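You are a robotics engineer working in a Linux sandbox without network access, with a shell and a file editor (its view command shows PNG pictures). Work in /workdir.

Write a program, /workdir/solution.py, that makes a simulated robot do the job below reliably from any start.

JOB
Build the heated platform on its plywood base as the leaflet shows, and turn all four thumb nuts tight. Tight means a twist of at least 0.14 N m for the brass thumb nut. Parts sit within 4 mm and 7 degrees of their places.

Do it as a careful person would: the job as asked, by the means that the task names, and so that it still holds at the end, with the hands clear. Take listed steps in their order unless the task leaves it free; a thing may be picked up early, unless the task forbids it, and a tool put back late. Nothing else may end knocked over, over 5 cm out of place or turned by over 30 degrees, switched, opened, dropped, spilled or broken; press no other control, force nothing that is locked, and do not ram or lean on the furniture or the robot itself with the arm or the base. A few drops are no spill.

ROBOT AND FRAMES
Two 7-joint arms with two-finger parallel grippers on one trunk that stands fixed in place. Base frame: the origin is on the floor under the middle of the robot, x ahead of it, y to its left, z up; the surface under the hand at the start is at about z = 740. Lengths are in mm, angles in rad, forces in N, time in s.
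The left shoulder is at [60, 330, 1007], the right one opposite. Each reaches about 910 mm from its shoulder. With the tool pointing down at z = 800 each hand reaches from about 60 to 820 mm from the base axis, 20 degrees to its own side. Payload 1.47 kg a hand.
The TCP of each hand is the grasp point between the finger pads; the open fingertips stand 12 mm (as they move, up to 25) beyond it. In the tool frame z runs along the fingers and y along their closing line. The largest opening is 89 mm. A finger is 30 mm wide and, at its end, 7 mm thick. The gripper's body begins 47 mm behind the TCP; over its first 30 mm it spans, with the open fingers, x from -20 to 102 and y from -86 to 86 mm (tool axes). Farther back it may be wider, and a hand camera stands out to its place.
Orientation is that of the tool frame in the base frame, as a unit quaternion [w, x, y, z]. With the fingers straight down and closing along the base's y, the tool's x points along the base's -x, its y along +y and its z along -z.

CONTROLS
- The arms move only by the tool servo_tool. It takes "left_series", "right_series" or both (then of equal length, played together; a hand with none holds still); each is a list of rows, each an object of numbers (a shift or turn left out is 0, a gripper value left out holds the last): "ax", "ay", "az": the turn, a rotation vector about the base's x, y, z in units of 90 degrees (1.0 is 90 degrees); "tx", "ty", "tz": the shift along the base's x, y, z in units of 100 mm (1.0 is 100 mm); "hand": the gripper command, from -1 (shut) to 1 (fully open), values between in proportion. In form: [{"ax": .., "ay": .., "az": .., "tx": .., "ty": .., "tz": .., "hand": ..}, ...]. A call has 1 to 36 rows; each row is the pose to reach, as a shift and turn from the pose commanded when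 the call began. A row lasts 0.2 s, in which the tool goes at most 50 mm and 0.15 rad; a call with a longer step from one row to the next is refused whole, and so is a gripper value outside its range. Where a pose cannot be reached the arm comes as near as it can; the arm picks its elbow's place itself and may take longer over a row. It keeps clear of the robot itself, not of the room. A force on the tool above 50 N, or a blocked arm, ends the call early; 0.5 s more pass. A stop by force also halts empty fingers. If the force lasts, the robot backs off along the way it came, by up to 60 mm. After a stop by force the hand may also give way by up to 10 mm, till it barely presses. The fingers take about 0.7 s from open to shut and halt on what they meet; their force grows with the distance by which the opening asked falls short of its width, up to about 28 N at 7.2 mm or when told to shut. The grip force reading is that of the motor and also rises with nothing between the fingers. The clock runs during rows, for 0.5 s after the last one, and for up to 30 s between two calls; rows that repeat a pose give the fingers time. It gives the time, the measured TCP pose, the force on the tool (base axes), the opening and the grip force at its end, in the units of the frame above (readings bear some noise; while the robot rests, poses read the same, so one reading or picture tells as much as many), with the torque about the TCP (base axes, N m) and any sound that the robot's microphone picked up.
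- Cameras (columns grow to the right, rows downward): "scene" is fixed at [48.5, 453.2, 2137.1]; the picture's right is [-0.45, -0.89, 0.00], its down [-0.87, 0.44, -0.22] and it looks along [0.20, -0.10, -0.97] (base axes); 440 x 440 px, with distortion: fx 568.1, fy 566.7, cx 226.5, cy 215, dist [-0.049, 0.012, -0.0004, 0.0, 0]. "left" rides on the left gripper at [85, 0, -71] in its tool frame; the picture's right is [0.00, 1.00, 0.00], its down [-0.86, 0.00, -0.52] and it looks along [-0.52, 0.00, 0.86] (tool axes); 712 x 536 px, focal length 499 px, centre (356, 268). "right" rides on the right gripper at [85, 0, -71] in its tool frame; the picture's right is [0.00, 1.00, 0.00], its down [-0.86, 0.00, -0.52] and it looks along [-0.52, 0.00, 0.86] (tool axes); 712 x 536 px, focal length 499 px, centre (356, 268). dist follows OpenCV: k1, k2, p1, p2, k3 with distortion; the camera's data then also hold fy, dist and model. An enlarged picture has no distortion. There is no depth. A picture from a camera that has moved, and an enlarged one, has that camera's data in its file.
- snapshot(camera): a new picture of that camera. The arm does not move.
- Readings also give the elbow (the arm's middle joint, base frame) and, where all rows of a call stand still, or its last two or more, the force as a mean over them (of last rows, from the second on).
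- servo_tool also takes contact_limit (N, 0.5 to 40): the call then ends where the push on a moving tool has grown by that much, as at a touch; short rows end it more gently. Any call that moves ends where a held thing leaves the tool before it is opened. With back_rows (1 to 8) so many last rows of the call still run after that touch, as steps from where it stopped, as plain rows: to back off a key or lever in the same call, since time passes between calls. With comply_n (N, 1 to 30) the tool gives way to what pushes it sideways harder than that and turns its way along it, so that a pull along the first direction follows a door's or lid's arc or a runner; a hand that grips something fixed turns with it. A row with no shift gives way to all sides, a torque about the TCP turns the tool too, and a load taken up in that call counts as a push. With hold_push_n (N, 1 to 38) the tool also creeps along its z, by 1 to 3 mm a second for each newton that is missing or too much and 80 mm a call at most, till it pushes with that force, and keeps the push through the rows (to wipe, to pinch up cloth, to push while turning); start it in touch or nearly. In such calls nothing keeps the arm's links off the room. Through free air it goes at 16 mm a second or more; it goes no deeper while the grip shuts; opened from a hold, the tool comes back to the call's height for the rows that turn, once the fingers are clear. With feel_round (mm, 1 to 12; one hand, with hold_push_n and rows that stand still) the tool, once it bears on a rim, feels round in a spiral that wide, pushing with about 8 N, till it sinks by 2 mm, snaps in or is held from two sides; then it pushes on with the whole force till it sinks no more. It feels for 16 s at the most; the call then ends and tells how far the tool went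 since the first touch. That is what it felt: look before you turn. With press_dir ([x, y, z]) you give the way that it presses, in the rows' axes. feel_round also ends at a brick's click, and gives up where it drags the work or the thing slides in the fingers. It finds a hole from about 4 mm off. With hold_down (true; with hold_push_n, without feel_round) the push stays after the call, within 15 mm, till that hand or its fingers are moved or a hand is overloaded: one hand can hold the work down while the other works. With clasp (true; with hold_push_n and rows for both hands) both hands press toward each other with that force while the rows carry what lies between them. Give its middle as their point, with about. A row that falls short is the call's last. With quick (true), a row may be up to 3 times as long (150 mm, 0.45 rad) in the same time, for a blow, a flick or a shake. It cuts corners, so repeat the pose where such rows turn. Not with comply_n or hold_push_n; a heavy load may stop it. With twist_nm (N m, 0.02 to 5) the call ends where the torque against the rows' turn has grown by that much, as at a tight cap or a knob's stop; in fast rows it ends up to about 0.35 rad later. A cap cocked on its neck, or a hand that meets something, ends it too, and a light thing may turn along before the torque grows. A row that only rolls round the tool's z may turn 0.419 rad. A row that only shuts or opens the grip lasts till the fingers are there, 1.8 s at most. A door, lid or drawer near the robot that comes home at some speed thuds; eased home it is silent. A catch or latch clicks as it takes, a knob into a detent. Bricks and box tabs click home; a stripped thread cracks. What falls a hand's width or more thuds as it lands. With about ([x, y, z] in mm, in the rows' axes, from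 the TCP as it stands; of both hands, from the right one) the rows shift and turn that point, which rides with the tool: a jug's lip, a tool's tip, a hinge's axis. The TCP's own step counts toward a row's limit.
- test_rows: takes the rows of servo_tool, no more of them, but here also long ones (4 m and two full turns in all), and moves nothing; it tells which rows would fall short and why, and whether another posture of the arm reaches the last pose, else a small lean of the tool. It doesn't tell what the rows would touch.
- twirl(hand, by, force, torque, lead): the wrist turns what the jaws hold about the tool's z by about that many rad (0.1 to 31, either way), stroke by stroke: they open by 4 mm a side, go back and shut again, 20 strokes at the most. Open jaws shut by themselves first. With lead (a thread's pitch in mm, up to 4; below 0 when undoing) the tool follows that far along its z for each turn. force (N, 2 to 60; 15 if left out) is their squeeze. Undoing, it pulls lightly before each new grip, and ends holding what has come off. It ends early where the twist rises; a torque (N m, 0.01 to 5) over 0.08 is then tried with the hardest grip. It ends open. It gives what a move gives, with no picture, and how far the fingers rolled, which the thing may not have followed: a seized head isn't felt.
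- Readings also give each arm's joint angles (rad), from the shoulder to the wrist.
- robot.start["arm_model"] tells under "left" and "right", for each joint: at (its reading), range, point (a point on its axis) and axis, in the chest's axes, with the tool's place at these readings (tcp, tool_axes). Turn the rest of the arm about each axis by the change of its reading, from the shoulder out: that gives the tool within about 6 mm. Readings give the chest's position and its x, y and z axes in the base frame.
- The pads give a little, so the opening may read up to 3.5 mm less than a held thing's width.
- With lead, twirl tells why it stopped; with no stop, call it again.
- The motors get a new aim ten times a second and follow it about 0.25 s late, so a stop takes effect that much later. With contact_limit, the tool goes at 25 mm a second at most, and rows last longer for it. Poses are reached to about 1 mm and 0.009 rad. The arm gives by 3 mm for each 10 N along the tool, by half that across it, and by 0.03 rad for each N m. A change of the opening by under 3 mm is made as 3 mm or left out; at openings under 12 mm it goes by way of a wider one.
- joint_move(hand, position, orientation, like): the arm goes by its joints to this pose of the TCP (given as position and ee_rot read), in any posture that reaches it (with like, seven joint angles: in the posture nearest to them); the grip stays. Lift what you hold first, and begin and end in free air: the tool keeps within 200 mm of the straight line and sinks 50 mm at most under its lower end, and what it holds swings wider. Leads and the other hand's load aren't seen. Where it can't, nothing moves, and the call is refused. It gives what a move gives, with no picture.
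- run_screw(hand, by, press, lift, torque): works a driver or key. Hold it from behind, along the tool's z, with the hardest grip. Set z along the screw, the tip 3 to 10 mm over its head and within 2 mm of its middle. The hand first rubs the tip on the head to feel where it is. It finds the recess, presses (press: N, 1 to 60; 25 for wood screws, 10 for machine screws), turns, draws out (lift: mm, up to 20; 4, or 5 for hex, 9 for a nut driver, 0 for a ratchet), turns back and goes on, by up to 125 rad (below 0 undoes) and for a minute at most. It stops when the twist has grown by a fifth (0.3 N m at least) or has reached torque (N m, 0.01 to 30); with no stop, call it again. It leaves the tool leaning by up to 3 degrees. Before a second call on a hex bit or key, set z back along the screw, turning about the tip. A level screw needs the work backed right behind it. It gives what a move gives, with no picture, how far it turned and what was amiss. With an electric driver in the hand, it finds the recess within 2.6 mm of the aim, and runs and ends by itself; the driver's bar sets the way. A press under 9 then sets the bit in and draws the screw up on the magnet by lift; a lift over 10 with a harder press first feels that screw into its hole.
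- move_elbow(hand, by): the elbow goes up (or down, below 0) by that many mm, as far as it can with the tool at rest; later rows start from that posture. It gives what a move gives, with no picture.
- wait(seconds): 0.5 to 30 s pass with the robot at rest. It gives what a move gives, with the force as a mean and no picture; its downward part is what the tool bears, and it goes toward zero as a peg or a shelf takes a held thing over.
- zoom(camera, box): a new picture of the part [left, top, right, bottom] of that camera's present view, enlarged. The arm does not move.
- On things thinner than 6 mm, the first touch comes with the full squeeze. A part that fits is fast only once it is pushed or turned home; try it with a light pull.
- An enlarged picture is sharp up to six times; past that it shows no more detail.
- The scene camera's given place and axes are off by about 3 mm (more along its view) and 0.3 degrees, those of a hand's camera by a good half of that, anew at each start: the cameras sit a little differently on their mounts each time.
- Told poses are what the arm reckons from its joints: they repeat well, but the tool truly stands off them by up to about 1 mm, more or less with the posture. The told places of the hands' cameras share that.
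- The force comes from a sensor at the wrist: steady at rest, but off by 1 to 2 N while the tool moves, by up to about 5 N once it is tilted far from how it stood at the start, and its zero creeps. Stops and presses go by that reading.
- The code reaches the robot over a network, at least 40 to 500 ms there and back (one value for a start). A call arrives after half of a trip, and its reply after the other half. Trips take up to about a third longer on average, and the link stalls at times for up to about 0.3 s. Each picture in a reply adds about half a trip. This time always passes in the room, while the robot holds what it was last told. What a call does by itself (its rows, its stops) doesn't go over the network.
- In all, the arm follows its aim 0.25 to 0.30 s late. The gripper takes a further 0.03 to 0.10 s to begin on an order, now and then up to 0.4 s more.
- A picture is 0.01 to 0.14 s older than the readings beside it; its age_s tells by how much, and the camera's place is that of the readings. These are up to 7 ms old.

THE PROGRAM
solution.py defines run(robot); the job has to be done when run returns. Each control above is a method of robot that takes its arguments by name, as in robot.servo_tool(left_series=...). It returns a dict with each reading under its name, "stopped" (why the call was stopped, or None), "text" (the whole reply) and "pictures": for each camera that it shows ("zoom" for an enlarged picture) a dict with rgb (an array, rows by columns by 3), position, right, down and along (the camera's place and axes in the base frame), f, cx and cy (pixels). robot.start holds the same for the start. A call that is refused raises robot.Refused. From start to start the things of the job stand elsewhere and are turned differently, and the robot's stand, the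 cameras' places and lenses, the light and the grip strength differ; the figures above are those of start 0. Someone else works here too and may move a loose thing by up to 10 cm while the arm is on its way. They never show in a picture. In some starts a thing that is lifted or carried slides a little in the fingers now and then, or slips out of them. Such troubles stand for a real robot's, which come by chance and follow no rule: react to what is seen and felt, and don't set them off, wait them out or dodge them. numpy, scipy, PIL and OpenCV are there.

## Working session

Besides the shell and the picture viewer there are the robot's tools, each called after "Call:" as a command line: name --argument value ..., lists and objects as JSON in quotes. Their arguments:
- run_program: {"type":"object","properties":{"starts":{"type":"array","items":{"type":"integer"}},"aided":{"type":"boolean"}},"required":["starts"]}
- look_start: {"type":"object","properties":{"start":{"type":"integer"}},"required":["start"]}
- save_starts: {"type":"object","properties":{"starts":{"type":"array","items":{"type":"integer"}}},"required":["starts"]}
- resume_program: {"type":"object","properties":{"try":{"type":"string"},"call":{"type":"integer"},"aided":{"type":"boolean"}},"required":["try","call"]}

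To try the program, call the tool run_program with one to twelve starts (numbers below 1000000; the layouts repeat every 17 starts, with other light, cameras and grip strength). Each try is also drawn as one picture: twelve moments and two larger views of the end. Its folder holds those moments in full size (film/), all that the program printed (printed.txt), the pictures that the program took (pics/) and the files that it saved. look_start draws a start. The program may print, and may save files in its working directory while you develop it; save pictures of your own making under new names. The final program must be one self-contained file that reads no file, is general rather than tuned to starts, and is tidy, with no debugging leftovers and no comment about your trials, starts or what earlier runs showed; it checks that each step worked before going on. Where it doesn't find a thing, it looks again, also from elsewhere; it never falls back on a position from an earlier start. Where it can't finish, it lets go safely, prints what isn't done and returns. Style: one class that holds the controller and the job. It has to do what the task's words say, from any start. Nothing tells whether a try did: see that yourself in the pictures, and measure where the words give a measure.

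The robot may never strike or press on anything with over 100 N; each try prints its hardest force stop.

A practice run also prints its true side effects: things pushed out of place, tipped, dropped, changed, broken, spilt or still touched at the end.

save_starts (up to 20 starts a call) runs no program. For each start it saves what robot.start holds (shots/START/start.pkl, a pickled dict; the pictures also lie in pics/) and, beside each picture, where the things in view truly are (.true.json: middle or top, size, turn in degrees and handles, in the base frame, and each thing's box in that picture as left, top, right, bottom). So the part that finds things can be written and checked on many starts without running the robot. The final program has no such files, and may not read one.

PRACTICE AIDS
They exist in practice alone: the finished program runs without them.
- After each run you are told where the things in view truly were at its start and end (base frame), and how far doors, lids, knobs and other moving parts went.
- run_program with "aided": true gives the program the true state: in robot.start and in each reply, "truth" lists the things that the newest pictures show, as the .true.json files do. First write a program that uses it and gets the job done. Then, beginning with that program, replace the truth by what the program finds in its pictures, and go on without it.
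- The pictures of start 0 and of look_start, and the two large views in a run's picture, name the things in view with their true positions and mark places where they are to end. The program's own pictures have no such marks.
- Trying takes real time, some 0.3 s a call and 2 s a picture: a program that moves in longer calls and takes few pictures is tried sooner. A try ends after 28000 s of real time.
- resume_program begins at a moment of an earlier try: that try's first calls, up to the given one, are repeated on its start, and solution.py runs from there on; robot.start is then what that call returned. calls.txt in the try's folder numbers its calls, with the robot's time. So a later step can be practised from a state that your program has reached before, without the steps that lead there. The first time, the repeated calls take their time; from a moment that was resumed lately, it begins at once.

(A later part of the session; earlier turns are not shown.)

```bash
cd /workdir && cat src/c_view.py src/d_kin.py src/e_find.py
```

```text
# --------------------------------------------------------------------------------------------------------- pictures
# A view is a picture with its camera. Its screens are (shape, pose, margin) of what may stand in front of things.

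def view_of(data):
    axes = Rotation.from_matrix(np.array([data["right"], data["down"], data["along"]]).T).as_matrix()
    camera, rgb = pose(data["position"], axes), np.ascontiguousarray(data["rgb"])
    if data.get("dist") is not None:
        lens, ideal = (np.array([[data["f"], 0, data["cx"]], [0, fy, data["cy"]], [0, 0, 1]], float)
                       for fy in (data.get("fy", data["f"]), data["f"]))
        rgb = cv2.undistort(rgb, lens, np.array(data["dist"], float), None, ideal)
    return Record(camera=camera, eye=camera[:3, 3], f=float(data["f"]), rgb=rgb, size=np.array(rgb.shape[1::-1]),
                  centre=np.array([data["cx"], data["cy"]]) - 0.5, screens=[], cache={})


def seen_from(view, camera):
    """The same picture, as taken by a camera in this pose."""
    return Record(**{**vars(view), "camera": camera, "eye": camera[:3, 3]})


def project(view, points):
    local = (np.asarray(points, float) - view.eye) @ view.camera[:3, :3]
    return view.centre + view.f * local[..., :2] / np.maximum(local[..., 2:], 1)


def on_plane(view, pixels, z):
    """Where the sight lines through the pixels meet the level z."""
    local = (np.asarray(pixels, float) - view.centre) / view.f
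    rays = np.concatenate([local, np.ones_like(local[..., :1])], -1) @ view.camera[:3, :3].T
    return view.eye + rays * (z - view.eye[2]) / np.minimum(rays[..., 2:], -1e-3)


def scale_at(view, point):
    """Pixels per mm."""
    return view.f / max((point - view.eye) @ view.camera[:3, 2], 1)


def shows(view, points, others=()):
    """Which points lie in the picture with nothing in front of them."""
    pixels = project(view, points)
    seen = np.all((pixels > 3) & (pixels < view.size - 4), 1)
    for shape, where, margin in [*view.screens, *others]:
        if seen.any():
            back = inv(where)
            seen[seen] = ~hides(shape, apply(back, view.eye), apply(back, points[seen]), margin)
    return seen


def colours_at(view, points):
    pixels = np.clip(np.round(project(view, points)).astype(int), 0, view.size - 1)
    return view.rgb[pixels[..., 1], pixels[..., 0]].astype(float)


def edges_in(view, shape, where, others=(), most=9999):
    """The shape's edge points that show in the view, with their pixels and their normals in the picture.

    With others None, only the shape itself counts as being in the way.
    """
    points, tangents = edges_in_sight(shape, apply(inv(where), view.eye), most)
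    points, tangents = apply(where, points), tangents @ where[:3, :3].T
    seen = slice(None) if others is None else shows(view, points, others)
    points, pixels = points[seen], project(view, points[seen])
    along = unit(project(view, points + 0.1 * tangents[seen]) - pixels)
    return points, pixels, along[:, ::-1] * [-1, 1]


def smoothed(view, sigma):
    """The picture with its dark tones lifted, and blurred."""
    if sigma not in view.cache:
        view.cache[sigma] = cv2.GaussianBlur(np.sqrt(view.rgb.astype(np.float32) * 255 + 1500), (0, 0), sigma)
    return view.cache[sigma]


def nearest_steps(view, pixels, normals, reach):
    """For each pixel the offset, along its normal, of the likeliest colour step, and how clear it is (0 to 1)."""
    pitch = 1 if reach < 24 else 2 if reach < 60 else 3
    ticks = np.arange(-int(reach / pitch) - 3, int(reach / pitch) + 4) * float(pitch)
    profile = 0
    for side in (-1.5, 0, 1.5):
        start = pixels + side * pitch * normals[:, ::-1] * [1, -1]
        grid = (start[:, None] + ticks[:, None] * normals[:, None]).astype(np.float32)
        profile = profile + cv2.remap(smoothed(view, 0.7 * pitch), grid, None, cv2.INTER_LINEAR,
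                                      borderMode=cv2.BORDER_REPLICATE) / 3
    slope = norm(profile[:, 2:] - profile[:, :-2], 2)
    left, height, right = slope[:, :-2], slope[:, 1:-1], slope[:, 2:]
    nearby = cv2.dilate(height.astype(np.float32), np.ones((1, 11), np.uint8))
    peak = (height > left) & (height >= right) & (height > 5) & (height > 0.3 * nearby)
    offsets = ticks[2:-2] + pitch * np.clip(0.5 * (left - right) / np.minimum(left - 2 * height + right, -1e-6), -1, 1)
    clear = peak * height / (height + 12)
    best = np.arange(len(pixels)), np.argmax(clear / (1 + (2 * offsets / reach) ** 2), 1)
    return offsets[best], clear[best]


def edge_maps(view, level):
    """How well an edge of each of 8 directions fits at each place, at 1 / level of the picture's resolution."""
    if ("edges", level) not in view.cache:
        small = cv2.resize(smoothed(view, 0.4 + 0.25 * level), None, fx=1 / level, fy=1 / level,
                           interpolation=cv2.INTER_AREA)
        gx, gy = (cv2.Scharr(small, cv2.CV_32F, *d) / 16 for d in ((1, 0), (0, 1)))
        xx, yy, xy = np.sum(gx * gx, 2), np.sum(gy * gy, 2), np.sum(gx * gy, 2)
        height, angle = np.sqrt(xx + yy), 0.5 * np.arctan2(2 * xy, xx - yy)
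        cell = np.ones((3, 3), np.uint8)
        clear = height ** 3 / (height ** 2 + 14 ** 2) / (cv2.dilate(height, cell) + 1e-3)
        maps = [(clear * np.cos(angle - k * PI / 8) ** 6).astype(np.float32) for k in range(8)]
        view.cache["edges", level] = np.array([np.pad((m + cv2.dilate(m, cell)) / 2, 1) for m in maps])
    return view.cache["edges", level]


def edge_scores(view, points, normals, shifts, level):
    """The mean edge response at the points, under each of the shifts."""
    maps = edge_maps(view, level)
    bins = (np.round(np.arctan2(normals[:, 1], normals[:, 0]) * 8 / PI) % 8).astype(np.int32)
    local, moves = ((v @ view.camera[:3, :3]).T.astype(np.float32) for v in (points - view.eye, shifts))
    zoom = view.f / level / np.maximum(local[2] + moves[2, :, None], 1)
    column, row = (np.clip((local[k] + moves[k, :, None]) * zoom + float((view.centre[k] + 0.5) / level + 1), 0,
                           maps.shape[2 - k] - 1).astype(np.int32) for k in (0, 1))
    return maps.take((bins * maps.shape[1] + row) * maps.shape[2] + column).mean(-1)


def search(view, shape, guesses, shifts, step, others=None):
    """Tries each guessed pose under each shift. Gives each guess's best score and pose, the best first."""
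    level = int(np.clip(round(step * scale_at(view, guesses[0][:3, 3])), 1, 16))
    found = []
    for guess in guesses:
        points, _, normals = edges_in(view, shape, guess, others, 200 if others is None else 500)
        if len(points) >= 12:
            scores = edge_scores(view, points, normals, shifts, level)
            found.append((scores.max(), shifted(guess, shifts[scores.argmax()])))
    return sorted(found, key=lambda f: -f[0])


def fit(views, shape, guess, spread, reach=1.5, others=(), axes=np.eye(4), mean=None):
    """Refines a pose by the edges in the views. Gives the pose and the share of its edges that they bear out.

    spread tells how far the pose may be from mean (the guess, if left out): three shifts and three turns along axes.
    """
    frame = np.kron(np.eye(2), axes[:3, :3])
    prior = frame @ np.diag(1 / np.square(spread)) @ frame.T
    mean, where, share = guess if mean is None else mean, guess, 0.0
    for part in (1, 0.7, 0.5, 0.3, 0.2, 0.12, 0.12):
        terms = []
        for view in views:
            points, pixels, normals = edges_in(view, shape, where, others)
            if len(points):
                scale = scale_at(view, points.mean(0))
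                width = max(reach * part * scale, 2.5)
                offsets, clear = nearest_steps(view, pixels, normals, width)
                slope = np.stack([np.sum(normals * (project(view, points + 0.01 * d) - pixels), 1) / 0.01
                                  for d in (X, Y, Z)], -1)
                terms.append((np.c_[slope, np.cross(points - where[:3, 3], slope)], offsets,
                              clear / (1.2 ** 2 + (0.16 * scale) ** 2), np.full(len(points), width / 2.5),
                              (clear > 0) & (np.abs(offsets) < max(0.3 * scale, 1.3))))
        if sum(len(t[0]) for t in terms) < 12:
            return guess, 0.0
        rows, misses, weights, widths, hits = map(np.concatenate, zip(*terms))
        pull = prior @ np.r_[mean[:3, 3] - where[:3, 3], turn_between(where, mean)]
        change, share = np.zeros(6), hits.mean()
        for _ in range(4):
            robust = weights / (1 + ((misses - rows @ change) / widths) ** 2) ** 2
            change = np.linalg.solve(rows.T @ (robust[:, None] * rows) + prior, rows.T @ (robust * misses) + pull)
        where = turned(shifted(where, change[:3]), change[3:])
    return where, share


# ------------------------------------------------------------------------------------------------------------- arms

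SPARE = np.array([0.1, 0.1, 0.1, 0.04, 0.1, 0.1, 0.2])


def chain_of(model, chest):
    """An arm's joints in the base frame, from the robot's own model of it."""
    return Record(at=np.array(model["at"]), limits=np.array(model["range"]).T, points=apply(chest, model["point"]),
                  axes=unit(np.array(model["axis"]) @ chest[:3, :3].T),
                  tool=chest @ pose(model["tcp"], Rotation.from_matrix(np.array(model["tool_axes"]).T).as_matrix()))


def forward(chain, joints):
    """The tool's pose, and a point and the direction of each joint's axis."""
    turn, shift, points, axes = np.eye(3), np.zeros(3), [], []
    for point, axis, angle in zip(chain.points, chain.axes, joints - chain.at):
        points.append(turn @ point + shift)
        axes.append(turn @ axis)
        turn = turn @ cv2.Rodrigues(axis * angle)[0]
        shift = points[-1] - turn @ point
    return pose(shift, turn) @ chain.tool, np.array(points), np.array(axes)


def posture(chain, target):
    """Joint angles that reach a tool pose with the elbow up and some room to spare in every joint, or None."""
    out = target[:3, 3] - 240 * target[:3, 2] - chain.points[0]
    if norm(out) > 735:
        return None
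    joints = np.array([np.arctan2(out[1], out[0]) * np.sign(chain.axes[0, 2]), 0.2, 0, 1.8, 0, 1.1, 0])
    joints[6] = turn_between(forward(chain, joints)[0], target) @ forward(chain, joints)[2][6]
    free = [0, 1, 3, 4, 5, 6]
    for _ in range(30):
        tool, points, axes = forward(chain, joints)
        miss = np.r_[(target[:3, 3] - tool[:3, 3]) / 300, cv2.Rodrigues(target[:3, :3] @ tool[:3, :3].T)[0][:, 0]]
        if norm(miss) < 2e-3:
            joints[6] = (joints[6] + PI) % (2 * PI) - PI
            inside = np.all((joints > chain.limits[0] + SPARE) & (joints < chain.limits[1] - SPARE))
            return joints if inside and joints[3] > 0.62 and abs(joints[4]) < 2 else None
        slopes = np.c_[np.cross(axes, tool[:3, 3] - points) / 300, axes][free].T
        step = slopes.T @ np.linalg.solve(slopes @ slopes.T + 0.002 * np.eye(6), miss)
        joints[free] += step * min(1, 0.5 / norm(step))
    return None


def roll_between(a, b):
    """The roll about the tool's z that is left of the turn from a to b once the z axes agree."""
    return turn_between(turned(a, swing(a[:3, 2], b[:3, 2])), b) @ b[:3, 2]


def path(a, b, step=48.0, roll=None):
    """Poses from a (left out) straight to b. The tool rolls the way round that comes nearest to roll."""
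    lean, twist = swing(a[:3, 2], b[:3, 2]), roll_between(a, b)
    if roll is not None:
        twist += 2 * PI * round((roll - twist) / (2 * PI))
    count = 1 + int(max(gap(a, b)[0] / step, np.hypot(norm(lean), twist) / 0.145))
    return [turned(shifted(a, t * (b[:3, 3] - a[:3, 3])), t * lean) @ spin(Z, t * twist)
            for t in np.arange(1, count + 1) / count]


def roll_by_joints(chain, a, b):
    """How far the tool rolls as the joints go from a to b."""
    tools = [forward(chain, a + t * (b - a))[0] for t in np.linspace(0, 1, 9)]
    return sum(map(roll_between, tools, tools[1:]))


# ---------------------------------------------------------------------------------------------------- finding things

def reddish(colours):
    return (colours[..., 0] > 1.42 * colours[..., 1] + 3) & (colours[..., 0] > 1.7 * colours[..., 2])


def bluish(colours):
    return (colours[..., 2] > 1.25 * colours[..., 0] + 8) & (colours[..., 1] > colours[..., 0])


def find_mat(view):
    """The pose of the middle of the blue mat's top, and the share of it that shows."""
    xs, ys = np.arange(0, 1100, 10.0), np.arange(-800, 1200, 10.0)
    grid = lattice(xs, ys, [MAT_TOP])
    blue = (shows(view, grid) & bluish(colours_at(view, grid))).reshape(len(xs), len(ys)).astype(np.float32)
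    cells, best = lattice(np.arange(-450, 451, 10), np.arange(-450, 451, 10), [0]), []
    for yaw in np.radians(np.arange(-45, 46)):
        beyond = (np.abs(apply(spin(Z, -yaw), cells)[:, :2]) - MAT_HALF).max(1).reshape(91, 91)
        kernel = np.clip(-beyond / 5, -1, 1) * (beyond < 30)
        score = cv2.filter2D(blue, -1, kernel / kernel.clip(0).sum(), borderType=cv2.BORDER_CONSTANT)
        i, j = np.unravel_index(score.argmax(), score.shape)
        best.append((score[i, j], xs[i], ys[j], yaw))
    share, x, y, yaw = max(best)
    return pose((x, y, MAT_TOP), Z * yaw), share


def shifts_within(reach, step, heights=(0,)):
    return lattice(spaced(-reach, reach, step), spaced(-reach, reach, step), heights)


def turns_within(where, reach, step, about=np.zeros(3), axis=Z):
    """The pose under a range of turns about an axis through one of its points."""
    return [turned_about(where, apply(where, about), axis * angle) for angle in spaced(-reach, reach, step)]


def true_camera(views):
    """How the camera truly sits in the tool's frame, from its views of the open fingers."""
    shape, views = fingers(FULL_OPENING), [seen_from(view, CAMERA) for view in views]
    for view in views:
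        view.screens = []
    shifts = shifts_within(4, 1, spaced(-7, 7, 1)) @ CAMERA[:3, :3].T
    guess = search(views[0], shape, [np.eye(4)], shifts, 0.8, ())[0][1]
    where, _ = fit(views, shape, guess, (2, 2, 3, 0.004, 0.004, 0.004), axes=CAMERA, mean=np.eye(4))
    return inv(where) @ CAMERA


def find_leaflet(view, mat):
    """The pose of the leaflet, which stands behind the mat and leans back."""
    guesses = turns_within(mat @ pose((260, 0, TABLE - MAT_TOP)) @ spin(Y, LEAFLET_LEAN), 0.2, 0.02)
    shifts = lattice(spaced(-90, 90, 6), spaced(-240, 240, 6), [0]) @ mat[:3, :3].T
    return max(search(view, LEAFLET, guesses, shifts, 6, ()), key=lambda f: f[0], default=(0, guesses[10]))[1]


def find_base(view, mat):
    """The rough pose of the plywood base, which lies about the middle of the mat."""
    return search(view, BASE, turns_within(mat @ pose((0, 0, 9)), PI, 0.04), shifts_within(70, 5), 5)[0][1]


def cover(view, solids):
    """A mask of where the solids lie in the picture."""
    mask = np.zeros(view.rgb.shape[:2], np.uint8)
    for shape, where, *_ in solids:
        for corners in corner_sets(shape):
            pixels = np.clip(project(view, apply(where, corners)), -9999, 9999)
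            cv2.fillConvexPoly(mask, cv2.convexHull(pixels.astype(np.int32)), 1)
    return mask


def grown(mask, pixels, operation=cv2.MORPH_DILATE):
    return cv2.morphologyEx(mask, operation, cv2.getStructuringElement(cv2.MORPH_ELLIPSE, (2 * int(pixels) + 1,) * 2))


def scale_on_mat(view):
    return scale_at(view, on_plane(view, view.size / 2, MAT_TOP))


def filled(mask):
    """A mask of each blob, without its holes."""
    return [cv2.drawContours(np.zeros_like(mask), [outline], 0, 1, -1)
            for outline in cv2.findContours(mask, cv2.RETR_EXTERNAL, cv2.CHAIN_APPROX_NONE)[0] if len(outline) > 12]


def outlines(view, solids):
    """A mask of the solids' edges."""
    mask = np.zeros(view.rgb.shape[:2], np.uint8)
    for shape, where in solids:
        for point, way in zip(apply(where, shape.points), 2.5 * shape.tangents @ where[:3, :3].T):
            if (point - view.eye) @ view.camera[:3, 2] > 30:
                cv2.line(mask, *map(tuple, project(view, [point - way, point + way]).astype(int)), 1)
    return mask


def strange_patches(view, solids, board, mat):
    """Masks of the patches near the mat whose edges or colour nothing known explains."""
    scale = scale_on_mat(view)
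    blur = max(1.0, round(scale / 2))
    slope = blur * np.sqrt(sum(np.sum(np.square(cv2.Scharr(smoothed(view, blur), cv2.CV_32F, *d) / 16), 2)
                               for d in ((1, 0), (0, 1))))
    bare = grown(cover(view, [(box(*np.outer(MAT_HALF, SIDES), (0, 0)), mat)]), 1.5 * scale, cv2.MORPH_ERODE)
    bare, colours = bare > grown(cover(view, [(BOARD, board)]), 2 * scale), view.rgb.astype(np.float32)
    odd = (slope > 22) | (bare & ~bluish(colours)) | (reddish(colours) & (colours[..., 0] > 130))
    rows, columns = np.nonzero(odd & (grown(cover(view, [*solids, *view.screens]), 1 + 2.5 * scale) == 0))
    x, y, _ = apply(inv(mat), on_plane(view, np.c_[columns, rows], TABLE)).T
    near = (x > -MAT_HALF[0] - 42) & (x < MAT_HALF[0] + 130) & (np.abs(y) < MAT_HALF[1] + 130)
    busy = np.zeros(odd.shape, np.uint8)
    busy[rows[near], columns[near]] = 1
    rims = grown(outlines(view, [(MAT, mat), (BOARD, board)]), 1 + 2 * scale)
    busy &= 1 - rims | grown(grown(busy & 1 - rims, 0.5 * scale, cv2.MORPH_OPEN), 7 * scale)
    busy = sum(filled(grown(busy, 5 * scale, cv2.MORPH_CLOSE)), np.zeros_like(busy))
    return [patch for patch in filled(grown(busy, 2.7 * scale, cv2.MORPH_OPEN)) if patch.sum() > 40 * scale ** 2]


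def ways_to_rest(kind):
    """Each way that a part may lie, the usual one first: what shows of it, and its pose over the floor's origin."""
    ways = [(kind.shape, rest, apply(rest, kind.points)[:, 2].min()) for rest in kind.rests]
    if kind.stand:
        ways.insert(0, (join(kind.shape, kind.stand), np.eye(4), extent_of(kind.stand)[:, 2].min()))
    return [(shape, pose(np.r_[-apply(rest, kind.middle)[:2], -low]) @ rest) for shape, rest, low in ways]


def stands_on_axis(kind, where):
    return kind.axis is not None and abs(where[2, :3] @ kind.axis) > 0.9


def settle(views, kind, shape, guess, reach, others):
    """Refines the pose of a part that keeps its height and tilt, and is within reach of the guess."""
    step = max(reach / 4, 0.6)
    swing_reach = 0 if stands_on_axis(kind, guess) else min(1.2 * reach / kind.radius, 0.5)
    found = search(views[0], shape, turns_within(guess, swing_reach, step / kind.radius, kind.middle),
                   shifts_within(reach, step), step, others)
    if not found:
        return guess, 0.0
    return fit(views, shape, found[0][1], (3, 3, 0.5, 0.004, 0.004, 0.1), 1.2 * step + 0.5, others)


def settle_leaning(views, kind, guess, others):
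    """Refines the pose of a part that may lean on something."""
    most = min(0.42, 9 / kind.radius)
    leans = [np.zeros(3)] + [most * apply(spin(Z, angle), X) for angle in np.arange(8) * PI / 4]
    guesses = [shifted(turned_about(guess, apply(guess, kind.middle), lean), Z * rise)
               for lean in leans for rise in (-4, 0, 4)]
    found = [fit(views, kind.shape, where, (3, 3, 3, 0.15, 0.15, 0.15), 2.5, others)
             for _, where in search(views[0], kind.shape, guesses, shifts_within(5, 1), 1, others)[:4]]
    return max(found, key=lambda f: f[1], default=(guess, 0.0))


def share_shown(view, shape, where, others):
    return shows(view, apply(where, edges_in_sight(shape, apply(inv(where), view.eye))[0]), others).mean()


def core_of(kind, where):
    """Points a little inside the part."""
    return apply(where, kind.middle + 0.85 * (kind.points[::5] - kind.middle))


def right_colour(view, kind, where, others):
    core = core_of(kind, where)
    red = reddish(colours_at(view, core[shows(view, core, others)]))
    return len(red) > 0 and (red.mean() > 0.3 if kind.red else red.mean() < 0.8)


def likeness(reading, kind, where, share):
    """The share of edges borne out: less for a partly hidden part, none for one off its patch or of the wrong colour."""
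    view, core = reading.view, core_of(kind, where)
    shown = share_shown(view, reading.shape, where, reading.others)
    if shown < 0.4 or not right_colour(view, kind, where, reading.others):
        return 0.0
    columns, rows = project(view, core[shows(view, core, reading.others)]).astype(int).T
    return share * shown ** 0.3 * (reading.room[rows, columns].mean() > 0.75)


def readings_of(view, patch, kind, ways, level_at, others):
    """Rough ways to read a patch as a part of this kind."""
    step, scale = max(2.0, kind.radius / 16), scale_on_mat(view)
    red = np.sum(reddish(view.rgb[patch > 0].astype(float)))
    extent = max(cv2.minAreaRect(cv2.findNonZero(patch))[1]) / scale
    if extent < 0.8 * min(kind.radius, 60) or (red if kind.red else patch.sum() - red) < 30 * scale ** 2:
        return []
    pitch, room = max(int(step * scale), 1), grown(patch, 3 * scale)
    cells = np.argwhere(room[::pitch, ::pitch])[:, ::-1] * pitch
    found = []
    for level, (shape, rest) in itertools.product(np.unique(level_at(on_plane(view, cells, MAT_TOP + 5))), ways):
        places = on_plane(view, cells, level + apply(rest, kind.middle)[2]) * [1, 1, 0]
        places = places[np.any([level_at(places + by) == level for by in shifts_within(0.3 * kind.radius, 99)], 0)]
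        if len(places):
            guess = shifted(rest, places.mean(0) + level * Z)
            alike = any(gap(ABOUT_FACE @ rest, rest @ twin)[1] < 0.1 for twin in kind.twins)
            reach = 0 if stands_on_axis(kind, guess) else PI / 2 if alike else PI
            guesses = turns_within(guess, reach, 1.6 * step / kind.radius, kind.middle)
            found += [Record(score=score, view=view, room=room, shape=shape, pose=where, reach=1.3 * step, others=others)
                      for score, where in search(view, shape, guesses, places - places.mean(0), step)[:2]]
    return sorted(found, key=lambda r: -r.score)[:6]
```

```bash
cd /workdir && cat src/e_plan.py src/f_arm.py
```

```text
# ---------------------------------------------------------------------------------------------------- planning grasps
# A hold is a frame on a part, with z along the fingers and y along their closing line. The TCP lies in its x-z plane,
# at a sideways offset and a depth. A crowd is the points of all that a hand must keep clear of, each with a margin.

def spun(kind, where):
    """The pose, and for a round part also its turns about its axis, beginning with one whose x axis lies level."""
    if kind.axis is None:
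        return [where]
    level = np.arctan2(-where[2, 0], where[2, :3] @ np.cross(kind.axis, X))
    return [where @ spin(kind.axis, level + k * PI / 12) for k in range(24)]


def equals(kind, where):
    """All the poses in which a part is as good as in this one."""
    return [other for twin in kind.twins for other in spun(kind, where @ twin)]


def quarter_turns(kind, where):
    """How many quarter turns a part lies from upright."""
    return round(np.arccos(np.clip(max(p[2, 2] for p in equals(kind, where)), -1, 1)) / (PI / 2))


def aligned(kind, where, seat):
    """Of the poses that are as good as the seat, the one that is turned least from where."""
    options = [seat @ twin for twin in kind.twins]
    if kind.axis is not None:
        options = [pose(p[:3, 3], turned(where, swing(where[:3, :3] @ kind.axis, p[:3, :3] @ kind.axis))[:3, :3])
                   for p in options]
    return min(options, key=lambda p: gap(where, p)[1])


def holds_on(kind):
    holds = []
    for place, side, k in itertools.product(kind.grips, SIDES, range(24)):
        if kind.axis is not None and (k if place.axis @ kind.axis else side < 0):
            continue
        across, along = side * place.axis, X if place.axis @ Z else -Z
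        frame = pose(place.points.mean(0), np.c_[np.cross(across, along), across, along]) @ spin(Y, k * PI / 12)
        points = apply(inv(frame), place.points[::1 + len(place.points) // 400 * 2])
        count = int((np.abs(points[:, 0]).max() + 10) / 3)
        holds.append(Record(frame=frame, width=place.width, points=points, offsets=3.0 * np.arange(-count, count + 1),
                            middle=apply(inv(frame), kind.middle)))
    return holds


def hand_room(points, margins, width, opening, offsets):
    """For each sideways offset, how deep the hand may go, closing from opening to width, before it meets a point."""
    x, y, z = points[:, 0], np.abs(points[:, 1]), points[:, 2]
    tip, out = max(tip_at(width), tip_at(opening)), opening / 2
    blocks = [(-16.05, 16.05, width / 2, out + 6.84, tip, 4.2), (-7.8, 7.8, width / 2, out + 14.1, tip - 10, 2.4),
              (-11, 11, width / 2, out + 29, tip - 35, 0)]
    blocks += [(c[0] - h[0] - 4, c[0] + h[0] + 4, 0, h[1] + 4, c[2] + h[2] + 4, 4)
               for c, h in zip(*(values[..., 0].T for values in cells_of(WRIST)[:2]))]
    room = np.full(len(offsets), 99.0)
    for low, high, inner, outer, front, corner in blocks:
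        beside = np.maximum(np.maximum(inner - y, y - outer), 0)
        near = (beside <= margins) & (z < front + 10) & (x > low + offsets[0] - 5) & (x < high + offsets[-1] + 5)
        if near.any():
            radius, aside = corner + np.sqrt(margins[near] ** 2 - beside[near] ** 2), x[near] - offsets[:, None]
            bulge = radius ** 2 - np.maximum(np.maximum(low + corner - aside, aside - high + corner), 0) ** 2
            room = np.minimum(room, np.where(bulge < 0, 99, z[near] - front + corner - np.sqrt(np.abs(bulge))).min(1))
    return room


def own_room(kind, hold, opening):
    """How deep the part itself lets the hand go, and no deeper than is of use."""
    points = apply(inv(hold.frame), kind.points)
    points[np.abs(points[:, 1]) < hold.width / 2 + 0.6, 1] = 0
    useful = min(hold.points[:, 2].min() + 16, hold.points[:, 2].max() + 6) - pad_end(hold.width)
    return np.minimum(useful, hand_room(points, np.full(len(points), 1.0), hold.width, opening, hold.offsets))


def hold_costs(hold, depths):
    """For each sideways offset, how poorly the pads hold the part at that depth."""
    x, z = hold.points[:, 0] - hold.offsets[:, None], hold.points[:, 2]
    bite = np.clip(np.minimum(PAD_HALF - np.abs(x), depths[:, None] + pad_end(hold.width) - z), 0, 5) + 1e-9
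    weights = bite / bite.sum(1, keepdims=True)
    mid_x, mid_z = np.sum(weights * x, 1), np.sum(weights * z, 1)
    spread = np.sqrt(np.sum(weights * ((x - mid_x[:, None]) ** 2 + (z - mid_z[:, None]) ** 2), 1)) + 1e-9
    lever = np.abs(hold.middle[0] - hold.offsets - mid_x)
    costs = 5 / bite.max(1) + 4 / np.minimum(spread, 5) + np.abs(mid_x) / 8 + lever / 15
    return np.where((bite.max(1) < 2.5) | (spread < 1), np.inf, costs)


def stances(hold, places, most_tilt, deepest, opening):
    """The ways to have a hand on the hold, with the part in one of the places."""
    found = []
    for place in places:
        frame = place.pose @ hold.frame
        tilt = np.arccos(np.clip(-frame[2, 2], -1, 1))
        if tilt <= most_tilt:
            room = hand_room(apply(inv(frame), place.crowd.points), place.crowd.margins, hold.width, opening, hold.offsets)
            depths = np.minimum(deepest, room)
            found.append(Record(place=place, frame=frame, depths=depths, costs=hold_costs(hold, depths), joints={},
                                cost=place.cost + 3 * tilt ** 2))
    return [stance for stance in found if np.isfinite(stance.costs).any()]


def best_grasp(kind, picks, goals, most_tilt, play, arms, effort):
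    """The best way for one of the arms to take the part from one of the picks to one of the goals, or None.

    play is how much wider than the part the hand opens at each end, and effort rates an arm's two postures.
    """
    options = []
    for hold in holds_on(kind):
        if all(max(-(p.pose[2, :3] @ hold.frame[:3, 2]) for p in places) >= np.cos(most)
               for places, most in ((picks, STEEPEST), (goals, most_tilt))):
            openings = [float(np.clip(hold.width + more, 13, FULL_OPENING)) for more in play]
            deepest = own_room(kind, hold, max(openings))
            if most_tilt < 0.1:
                deepest[hold.offsets != 0] = -99
            ends = stances(hold, goals, most_tilt, deepest, openings[1])
            for start, end in itertools.product(ends and stances(hold, picks, STEEPEST, deepest, openings[0]), ends):
                costs = np.maximum(start.costs, end.costs)
                options.append((costs.min() + start.cost + end.cost, costs.argmin(), hold, start, end, openings))
    best = Record(cost=np.inf, arm=None)
    for cost, k, hold, start, end, openings in sorted(options, key=lambda o: o[0]):
        if cost >= best.cost:
            break
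        tcp = pose((hold.offsets[k], 0, min(start.depths[k], end.depths[k])))
        for arm in arms:
            postures = []
            for stance in (start, end):
                if (arm.side, k) not in stance.joints and all(p is not None for p in postures):
                    stance.joints[arm.side, k] = posture(arm.chain, stance.frame @ tcp)
                postures.append(stance.joints.get((arm.side, k)))
            if all(p is not None for p in postures) and cost + effort(arm, *postures) < best.cost:
                best = Record(cost=cost + effort(arm, *postures), arm=arm, pose=start.place.pose, goal=end.place.pose,
                              tool=hold.frame @ tcp, width=hold.width, openings=openings)
    return best if best.arm else None


# ---------------------------------------------------------------------------------------------------------- the job

CRUISE = 818.0    # the height that a travelling hand and its load keep above
STANDOFF = 40.0   # how far back from a grasp the hand takes its close look
STATIONS = (-280, 350, 135, -80)   # places along the mat from which it is surveyed


class PlatformBuilder:
    """The controller and the job. A step that fails raises RuntimeError, and is then tried afresh."""

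    def __init__(self, robot):
        self.robot = robot
        self.readings = dict(robot.start)
        chest = pose(self.readings["chest position"], np.array(self.readings["chest axes"]).T)
        self.arms = []
        for side, outward in (("left", 1), ("right", -1)):
            chain = chain_of(robot.start["arm_model"][side], chest)
            rest = pose((chain.points[0][0] + 200, chain.points[0][1] + 250 * outward, 1000), Z * (PI + outward)) @ DOWN
            self.arms.append(Record(side=side, chain=chain, rest=rest, camera=CAMERA, held=None, hold=None))
            self.take_aim(self.arms[-1])
        self.mat = self.base = self.leaflet = self.last_seen = None
        self.things, self.stands, self.ghosts = [], [], []

    # ------------------------------------------------------------------------------------------------------ readings

    def call(self, control, **arguments):
        reply = getattr(self.robot, control)(**arguments)
        self.readings.update(reply)
        return reply

    def reading(self, arm, name):
        return np.array(self.readings[f"{arm.side}_{name}"], float)

    def tool(self, arm):
        turn = Rotation.from_quat(np.roll(self.reading(arm, "ee_rot"), -1)).as_matrix()
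        return pose(self.reading(arm, "position"), turn)

    def opening(self, arm):
        return float(self.reading(arm, "opening"))

    def look(self, arm, points=None):
        """A view from the hand's camera, enlarged to the points if any are given."""
        if points is None:
            reply = self.call("snapshot", camera=arm.side)
        else:
            whole = seen_from(view_of(self.robot.start["pictures"][arm.side]), self.tool(arm) @ arm.camera)
            pixels = np.clip(project(whole, points), 0, whole.size)
            half = np.clip(np.max(np.ptp(pixels, axis=0) / whole.size), 1 / 6, 1) * whole.size / 2
            middle = np.clip((pixels.min(0) + pixels.max(0)) / 2, half, whole.size - half)
            reply = self.call("zoom", camera=arm.side, box=[int(v) for v in np.r_[middle - half, middle + half].round()])
        view, opening = view_of(next(iter(reply["pictures"].values()))), round(self.opening(arm) * 2) / 2
        view.tool = pose(self.reading(arm, "position"), view.camera[:3, :3] @ CAMERA[:3, :3].T)
        view.screens = [(fingers(opening), view.tool, 0.4), (knuckles(opening), view.tool, 0)]
        return seen_from(view, view.tool @ arm.camera)

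    # -------------------------------------------------------------------------------------------------------- motion

    def take_aim(self, arm):
        """After a move that ended by itself, the commanded pose is known only from where the tool stands."""
        arm.aim, arm.doubt = self.tool(arm), 1.0

    def trim_aim(self, arm):
        """Each landing in free air tells a little more about the commanded pose."""
        tool, arm.doubt = self.tool(arm), arm.doubt / (1 + arm.doubt) + 0.02
        arm.aim = turned(shifted(arm.aim, arm.doubt * (tool - arm.aim)[:3, 3]), arm.doubt * turn_between(arm.aim, tool))

    def play(self, arm, poses, width=None, **options):
        """Runs the poses as rows. Gives why the arm stopped early, or None."""
        stopped = None
        while poses and not stopped:
            count = next((k for k, p in enumerate(poses[:36]) if gap(arm.aim, p)[1] > 2.9), 36)
            rows = []
            for p in poses[:count]:
                steps = np.r_[(p[:3, 3] - arm.aim[:3, 3]) / 100, turn_between(arm.aim, p) / (PI / 2)]
                rows.append(dict(zip(("tx", "ty", "tz", "ax", "ay", "az"), map(float, steps))))
                if width is not None:
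                    rows[-1]["hand"] = float(np.clip(2 * width / FULL_OPENING - 1, -1, 1))
            stopped = self.call("servo_tool", **{f"{arm.side}_series": rows}, **options)["stopped"]
            arm.aim, poses = poses[:count][-1], poses[count:]
        if stopped or "hold_push_n" in options:
            self.take_aim(arm)
        self.check_load(arm)
        return stopped

    def check_load(self, arm):
        if arm.held and self.opening(arm) < 2:
            self.forget(arm.held, self.reading(arm, "position"))
            arm.held = None
            raise RuntimeError("it slipped out of the fingers")

    def move(self, arm, *targets, step=45.0, **options):
        """Goes straight from target to target. Gives why the arm stopped early, or None."""
        poses = [arm.aim]
        for target in targets:
            poses += path(poses[-1], target, step)
        return self.play(arm, poses[1:], **options)

    def grip(self, arm, width):
        self.play(arm, [arm.aim], width)

    def bulk(self, arm):
        """Points round the hand and its load, in the tool's frame."""
        load = [apply(arm.hold, extent_of(arm.held.kind.shape))] if arm.held else []
        return np.vstack([extent_of(fingers(20)), skin(WRIST, 30), *load])

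    def raised(self, arm, tool):
        return shifted(tool, Z * max(0, CRUISE - apply(tool, self.bulk(arm))[:, 2].min()))

    def route(self, arm, start, end, roll):
        """Poses across the mat. Near the leaflet, the hand turns over the mat's middle."""
        poses = path(start, end, roll=roll)
        if any(distance(LEAFLET, apply(inv(self.leaflet) @ p, self.bulk(arm))).min() < 25 for p in poses[:-1]):
            middle = apply(self.mat, apply(inv(self.mat), (start + end)[:3, 3] / 2) * [0, 1, 1])
            before, after = pose(middle, start[:3, :3]), pose(middle, end[:3, :3])
            poses = path(start, before) + path(before, after, roll=roll) + path(after, end)
        return [self.raised(arm, p) for p in poses]

    def travel(self, arm, target, width=None):
        """Goes up, across and down to the target."""
        for other in self.arms:
            if other is not arm and target is not arm.rest:
                self.park(other)
        joints = posture(arm.chain, target)
        roll = None if joints is None else roll_by_joints(arm.chain, self.reading(arm, "joint angles"), joints)
        start, end = self.raised(arm, arm.aim), self.raised(arm, target)
        stopped = self.play(arm, path(arm.aim, start) + self.route(arm, start, end, roll) + path(end, target), width)
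        if not stopped and joints is not None and not self.arrived(arm, target):
            self.take_aim(arm)
            self.move(arm, shifted(self.raised(arm, arm.aim), 70 * Z))
            above = shifted(end, 70 * Z)
            self.call("joint_move", hand=arm.side, position=above[:3, 3].tolist(), like=joints.tolist(),
                      orientation=np.roll(Rotation.from_matrix(above[:3, :3]).as_quat(), 1).tolist())
            self.take_aim(arm)
            stopped = self.move(arm, target)
        if stopped or not self.arrived(arm, target):
            self.take_aim(arm)
            raise RuntimeError(f"the {arm.side} hand did not get there")
        self.trim_aim(arm)

    def arrived(self, arm, target):
        shift, turn = gap(self.tool(arm), target)
        return shift < 6 and turn < 0.06

    def park(self, arm):
        if not self.arrived(arm, arm.rest):
            self.travel(arm, arm.rest)

    def look_down(self, arms, place, headings):
        """Takes a camera, with the fingers wide open, to a place in the mat's frame. Gives the arm, or None."""
        options = []
        for arm, heading, tilt in itertools.product(arms, headings, (0.35, 0.15)):
            tool = pose(turn=self.mat[:3, :3]) @ spin(Z, heading) @ spin(Y, tilt) @ DOWN
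            tool = shifted(tool, apply(self.mat, place) - (tool @ CAMERA)[:3, 3])
            joints = posture(arm.chain, tool)
            if joints is not None:
                options.append((self.effort(arm, joints) - 5 * tilt, arm, tool))
        if not options:
            return None
        _, arm, tool = min(options, key=lambda option: option[0])
        self.travel(arm, tool, FULL_OPENING)
        return arm

    def effort(self, arm, *postures):
        """A cost for going through the postures, and for being near the joints' limits in them."""
        steps = np.abs(np.diff([self.reading(arm, "joint angles"), *postures], axis=0)).max(1).sum()
        room = np.minimum(postures - arm.chain.limits[0], arm.chain.limits[1] - postures)
        stretch = np.maximum(1.0 - np.array(postures)[:, 3], 0).sum()
        return 0.15 * steps + np.maximum(0.5 - room, 0).sum() + stretch + 0.7 * self.arrived(arm, arm.rest)
```

```bash
cd /workdir && cat src/g_world.py src/h_handle.py
```

```text
    # ------------------------------------------------------------------------------------------ what lies on the table

    def solids(self, but=None):
        """All that is known to stand on the table, as (shape, pose, margin for hiding things)."""
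        fixed = [(MAT, self.mat), (BASE, self.base), (LEAFLET, self.leaflet), *self.stands]
        held = [but] + [arm.held for arm in self.arms]
        parts = [(thing.kind.shape, thing.pose) for thing in self.things if all(thing is not h for h in held)]
        return [(shape, where, -0.7) for shape, where in fixed + parts]

    def solids_near(self, point, reach, but=None):
        return [solid for solid in self.solids(but) if distance(solid[0], apply(inv(solid[1]), [point]))[0] < reach]

    def level_at(self, points):
        """The height of the flat thing that a part would lie on at these places."""
        levels = np.full(len(points), TABLE)
        for shape, where, _ in self.solids():
            if any(shape is flat for flat in (MAT, BASE, HEATER.shape)):
                centre, half = shape.boxes[0]
                inside = np.all(np.abs(apply(inv(where), points) - centre)[:, :2] < half[:2], 1)
                levels[inside] = apply(where, centre + half * Z)[2]
        return levels

    def overlap(self, points, but=None):
        """How deep the points reach into anything."""
        near = self.solids_near(points.mean(0), norm(points - points.mean(0), 1).max(), but)
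        return max([-distance(shape, apply(inv(where), points)).min() for shape, where, _ in near], default=-9.0)

    def loose(self, kind=None):
        return [thing for thing in self.things if thing.seat is None and (kind is None or thing.kind is kind)]

    def missing(self, kind):
        return sum(len(seats) for k, seats in STEPS if k is kind) - sum(thing.kind is kind for thing in self.things)

    def forget(self, thing, near):
        """Drops a part from the map; the search for it will begin near this place."""
        self.things = [other for other in self.things if other is not thing]
        self.last_seen = near

    def move_base(self, where):
        for thing in self.things:
            if thing.seat is not None:
                thing.pose = where @ inv(self.base) @ thing.pose
        self.base = where

    # ------------------------------------------------------------------------------------------------- finding parts

    def survey(self):
        """Calibrates both hand cameras, and maps the mat, the leaflet, the base and the parts."""
        self.find_layout()
        views = []
        for arm, stations in zip(self.arms[::-1], (STATIONS[:1], STATIONS[1:])):
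            own = [self.look(arm) for y in stations if self.look_down([arm], (10, y, 330), (PI / 2, -PI / 2))]
            if not own:
                self.grip(arm, FULL_OPENING)
                own = [self.look(arm)]
            arm.camera = true_camera(own)
            views += [seen_from(view, view.tool @ arm.camera) for view in own]
        self.map_out(views)

    def find_layout(self):
        """Finds the mat and the leaflet in the scene camera's picture."""
        view = view_of(self.robot.start["pictures"]["scene"])
        self.mat, share = find_mat(view)
        if share < 0.2:
            view = view_of(self.call("snapshot", camera="scene")["pictures"]["scene"])
            self.mat, share = find_mat(view)
        if share < 0.1:
            raise RuntimeError("the mat is not in sight")
        self.leaflet, self.last_seen = find_leaflet(view, self.mat), self.mat[:3, 3]

    def map_out(self, views):
        level = (0.2, 1e-4, 1e-4)
        self.mat, _ = fit(views, MAT, self.mat, (10, 10, *level, 0.03), 16)
        self.leaflet, _ = fit(views, LEAFLET, self.leaflet, (8, 8, *level, 0.03), 12)
        fits = [fit(views, BASE, find_base(view, self.mat), (5, 5, *level, 0.05), 6) for view in views
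                if shows(view, self.mat[None, :3, 3])[0]]
        self.base, share = max(fits, key=lambda f: f[1], default=(None, 0))
        if share < 0.4:
            raise RuntimeError("the plywood base is not in sight")
        for view in views:
            view.screens.append((box((-95, 122), (-76, 90), (0, 0.1)), self.base, 0))
        for least, ways in ((0.76, 1), (0.8, 9), (0.7, 9)):
            self.find_parts(views, least, ways)

    def patches(self, view):
        solids = [(FITTINGS, self.base), (FENCES, self.base), (CUT_FACES, self.base), (LEAFLET_ROOM, self.leaflet), *self.solids()[3:]]
        return strange_patches(view, solids, self.base, self.mat)

    def find_parts(self, views, least, ways=9):
        """Looks in the views for the parts whose place isn't known, the big ones first."""
        for kind in BIG_FIRST:
            while self.missing(kind) and self.find_some(kind, views, least, ways_to_rest(kind)[:ways]):
                pass

    def find_some(self, kind, views, least, ways):
        rough, fine, wanted = [], [], self.missing(kind)
        for view in views:
            for patch in self.patches(view):
                place = on_plane(view, np.argwhere(patch).mean(0)[::-1], MAT_TOP)
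                rough += readings_of(view, patch, kind, ways, self.level_at, self.solids_near(place, kind.radius + 50))
        for r in sorted(rough, key=lambda r: -r.score):
            sure = [f for f in fine if f.score > 0.88 and self.has_room(kind, f.pose)]
            if (len(sure) < wanted and len(fine) < 10 + 6 * wanted and all(gap(f.pose, r.pose)[0] > 14 for f in sure)
                    and likeness(r, kind, r.pose, 1)):
                r.pose, share = settle([r.view], kind, r.shape, r.pose, r.reach, r.others)
                r.score = likeness(r, kind, r.pose, share)
                fine.append(r)
        if least < 0.7 and not any(f.score > 0.85 and self.has_room(kind, f.pose) for f in fine):
            for f in sorted(fine, key=lambda f: -f.score)[:3]:
                where, share = settle_leaning([f.view], kind, f.pose, f.others)
                fine.append(Record(pose=where, shape=kind.shape, score=likeness(f, kind, where, share) - 0.06))
        for f in sorted(fine, key=lambda f: -f.score):
            ghost = any(k is kind and gap(where, f.pose)[0] < 8 for k, where in self.ghosts)
            if f.score > (0.85 if ghost else least) and self.missing(kind) and self.has_room(kind, f.pose):
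                self.things.append(Record(kind=kind, pose=f.pose, seat=None, score=f.score, failures=0))
                self.stands += [(kind.stand, f.pose)] * (f.shape is not kind.shape)
        return self.missing(kind) < wanted

    def has_room(self, kind, where):
        twice = any(thing.kind is kind and gap(thing.pose, where)[0] < 10 for thing in self.things)
        return not twice and self.overlap(apply(where, kind.points[::2])) < 2.5

    def check_things(self, view):
        """Forgets the loose parts that the view shows to be no longer where they were."""
        for thing in self.loose():
            kind, others = thing.kind, self.solids_near(thing.pose[:3, 3], thing.kind.radius + 50, thing)
            if share_shown(view, kind.shape, thing.pose, others) > 0.8:
                where, share = settle([view], kind, kind.shape, thing.pose, 3, others)
                if share < 0.5 or not right_colour(view, kind, where, others):
                    self.forget(thing, self.last_seen)

    def search_view(self, arm, least):
        """Takes a view, and a closer one of each patch in it that is still unexplained."""
        view = self.look(arm)
        self.check_things(view)
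        self.find_parts([view], 0.76)
        for patch in sorted(self.patches(view), key=lambda patch: -patch.sum())[:4]:
            if any(map(self.missing, BIG_FIRST)):
                spot = on_plane(view, cv2.convexHull(cv2.findNonZero(patch))[:, 0], MAT_TOP)
                self.find_parts([self.look(arm, np.vstack([spot + by for by in shifts_within(25, 50)]))], least)

    def hunt(self, kind):
        """Looks for the missing parts of a kind: round where one was last, then all over the mat from all sides."""
        x, y, _ = apply(inv(self.mat), self.last_seen)
        places = [(np.clip(x, -130, 130), y, 300)] + [(10, s, 330) for s in sorted(STATIONS, key=lambda s: abs(s - y))]
        places += [(side, s, 330) for side in (130, -110) for s in (*STATIONS, -400, 470)]
        rounds = ((0.62, (PI / 2, -PI / 2)), (0.5, (0, PI, PI / 4, -PI / 4)))
        for (least, headings), place in itertools.product(rounds, places):
            arm = self.look_down(self.arms, place, headings)
            if arm:
                self.search_view(arm, least)
            if not self.missing(kind):
                return
        raise RuntimeError("it is nowhere to be seen")

    # ------------------------------------------------------------------------------------------------------ planning

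    def crowd(self, kind, where, margin, but):
        """What a hand on a part in this pose has to keep clear of."""
        centre, reach = apply(where, kind.middle), kind.radius + 45
        floor = centre + np.vstack([shifts_within(reach, 3), shifts_within(300, 15)])
        floor[:, 2] = self.level_at(floor)
        points = np.vstack([apply(self.mat, MAT.points), apply(self.base, BOARD.points),
                            *(apply(place, skin(shape, 2.0)) for shape, place, *_ in
                              [(FITTINGS, self.base), (FENCES, self.base), *self.solids(but)[3:]])])
        points = np.vstack([points[norm((points - centre)[:, :2], 1) < reach + 15], points[::9]])
        leaflet = apply(self.leaflet, skin(LEAFLET, 7.0))
        margins = np.repeat([1.2, margin, margin + 6], [len(floor), len(points), len(leaflet)])
        points = np.vstack([floor, points, leaflet])
        near = norm(points - centre, 1) < 380
        return Record(points=points[near], margins=margins[near])

    def free_spots(self, thing, arm):
        """Clear places on the mat that both this arm and the one nearest to the base reach well."""
        spots = apply(self.mat, lattice(*(spaced(-h, h, 15) for h in MAT_HALF - 25), [0]))
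        room = np.min([distance(shape, apply(inv(where), spots + 4 * Z)) for shape, where, _ in self.solids()[1:]], 0)
        room = np.minimum(room, (MAT_HALF + 15 - np.abs(apply(inv(self.mat), spots)[:, :2])).min(1)) - thing.kind.radius
        builder = min(self.arms, key=lambda a: norm(a.chain.points[0] - self.base[:3, 3]))
        costs = norm(spots - thing.pose[:3, 3], 1) / 500 + np.maximum(45 - room, 0) / 15
        for reach in (norm((spots - a.chain.points[0])[:, :2], 1) for a in (arm, builder)):
            costs += np.maximum(np.abs(reach - 470) - 130, 0) / 25
        costs[room < 8] = np.inf
        for _ in range(3):
            if np.isfinite(costs.min()):
                spot = spots[costs.argmin()]
                yield spot, costs.min()
                costs[norm(spots - spot, 1) < 70] = np.inf

    def plan(self, thing, seat):
        """A grasp that takes a part to its seat or, with seat None, to a better place and way to lie."""
        kind = thing.kind
        for margins, play in (((3.0, 1.5), (10, 6)), ((1.2, 0.4), (6, 4))):
            crowd = self.crowd(kind, thing.pose, margins[0], thing)
            picks = [Record(pose=where, crowd=crowd, cost=0) for where in spun(kind, thing.pose)]
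            if seat is None:
                grasps = [best_grasp(kind, picks, self.ways_to_set_down(thing, arm), STEEPEST, play, [arm], self.effort)
                          for arm in self.arms]
                grasp = min(filter(None, grasps), key=lambda g: g.cost, default=None)
            else:
                crowd = self.crowd(kind, self.base @ seat, margins[1], thing)
                goals = [Record(pose=where, crowd=crowd, cost=0) for where in equals(kind, self.base @ seat)]
                grasp = best_grasp(kind, picks, goals, 0.05 if kind is NUT else 0.6, play, self.arms, self.effort)
            if grasp:
                return grasp
        return None

    def ways_to_set_down(self, thing, arm):
        kind, goals = thing.kind, []
        for spot, cost in self.free_spots(thing, arm):
            crowd = self.crowd(kind, pose(spot), 5.0, thing)
            for _, rest in ways_to_rest(kind)[-len(kind.rests):]:
                turns = quarter_turns(kind, rest)
                if turns <= quarter_turns(kind, thing.pose):
                    headings = [0] if stands_on_axis(kind, rest) else np.arange(8) * PI / 4
                    goals += [Record(pose=where, crowd=crowd, cost=cost + 8 * turns) for heading in headings
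                              for where in equals(kind, pose(spot, Z * heading) @ rest)]
        return goals

    def lies_under(self, thing, by, grow):
        """Whether the part, shifted so, would have another part over it."""
        points = apply(shifted(thing.pose, by), thing.kind.points[::2])
        return any(hides(other.kind.shape, apply(inv(other.pose), points[0] + 9999 * Z), apply(inv(other.pose), points),
                         grow).any() for other in self.loose() if other is not thing)

    def way_out(self, thing, tool, width):
        """The shortest level shift that brings a part, with the hand on it, out from under the other parts."""
        if not self.lies_under(thing, 0, -2):
            return None
        body, hand = apply(thing.pose, thing.kind.points), apply(tool, skin(fingers(width), 4.0))
        body = body[np.abs(body[:, 2] - body[:, 2].mean()) < 0.3 * np.ptp(body[:, 2])]
        ways = [unit(apply(spin(Z, k * PI / 18), thing.pose[:3, 0]) * [1, 1, 0]) for k in range(36)]
        for length in range(4, 140, 4):
            ways = [way for way in ways if self.overlap(np.vstack([body, hand]) + way * length, thing) < -0.5]
            for way in ways:
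                if not self.lies_under(thing, way * length, 4):
                    return way * length
        return None
```

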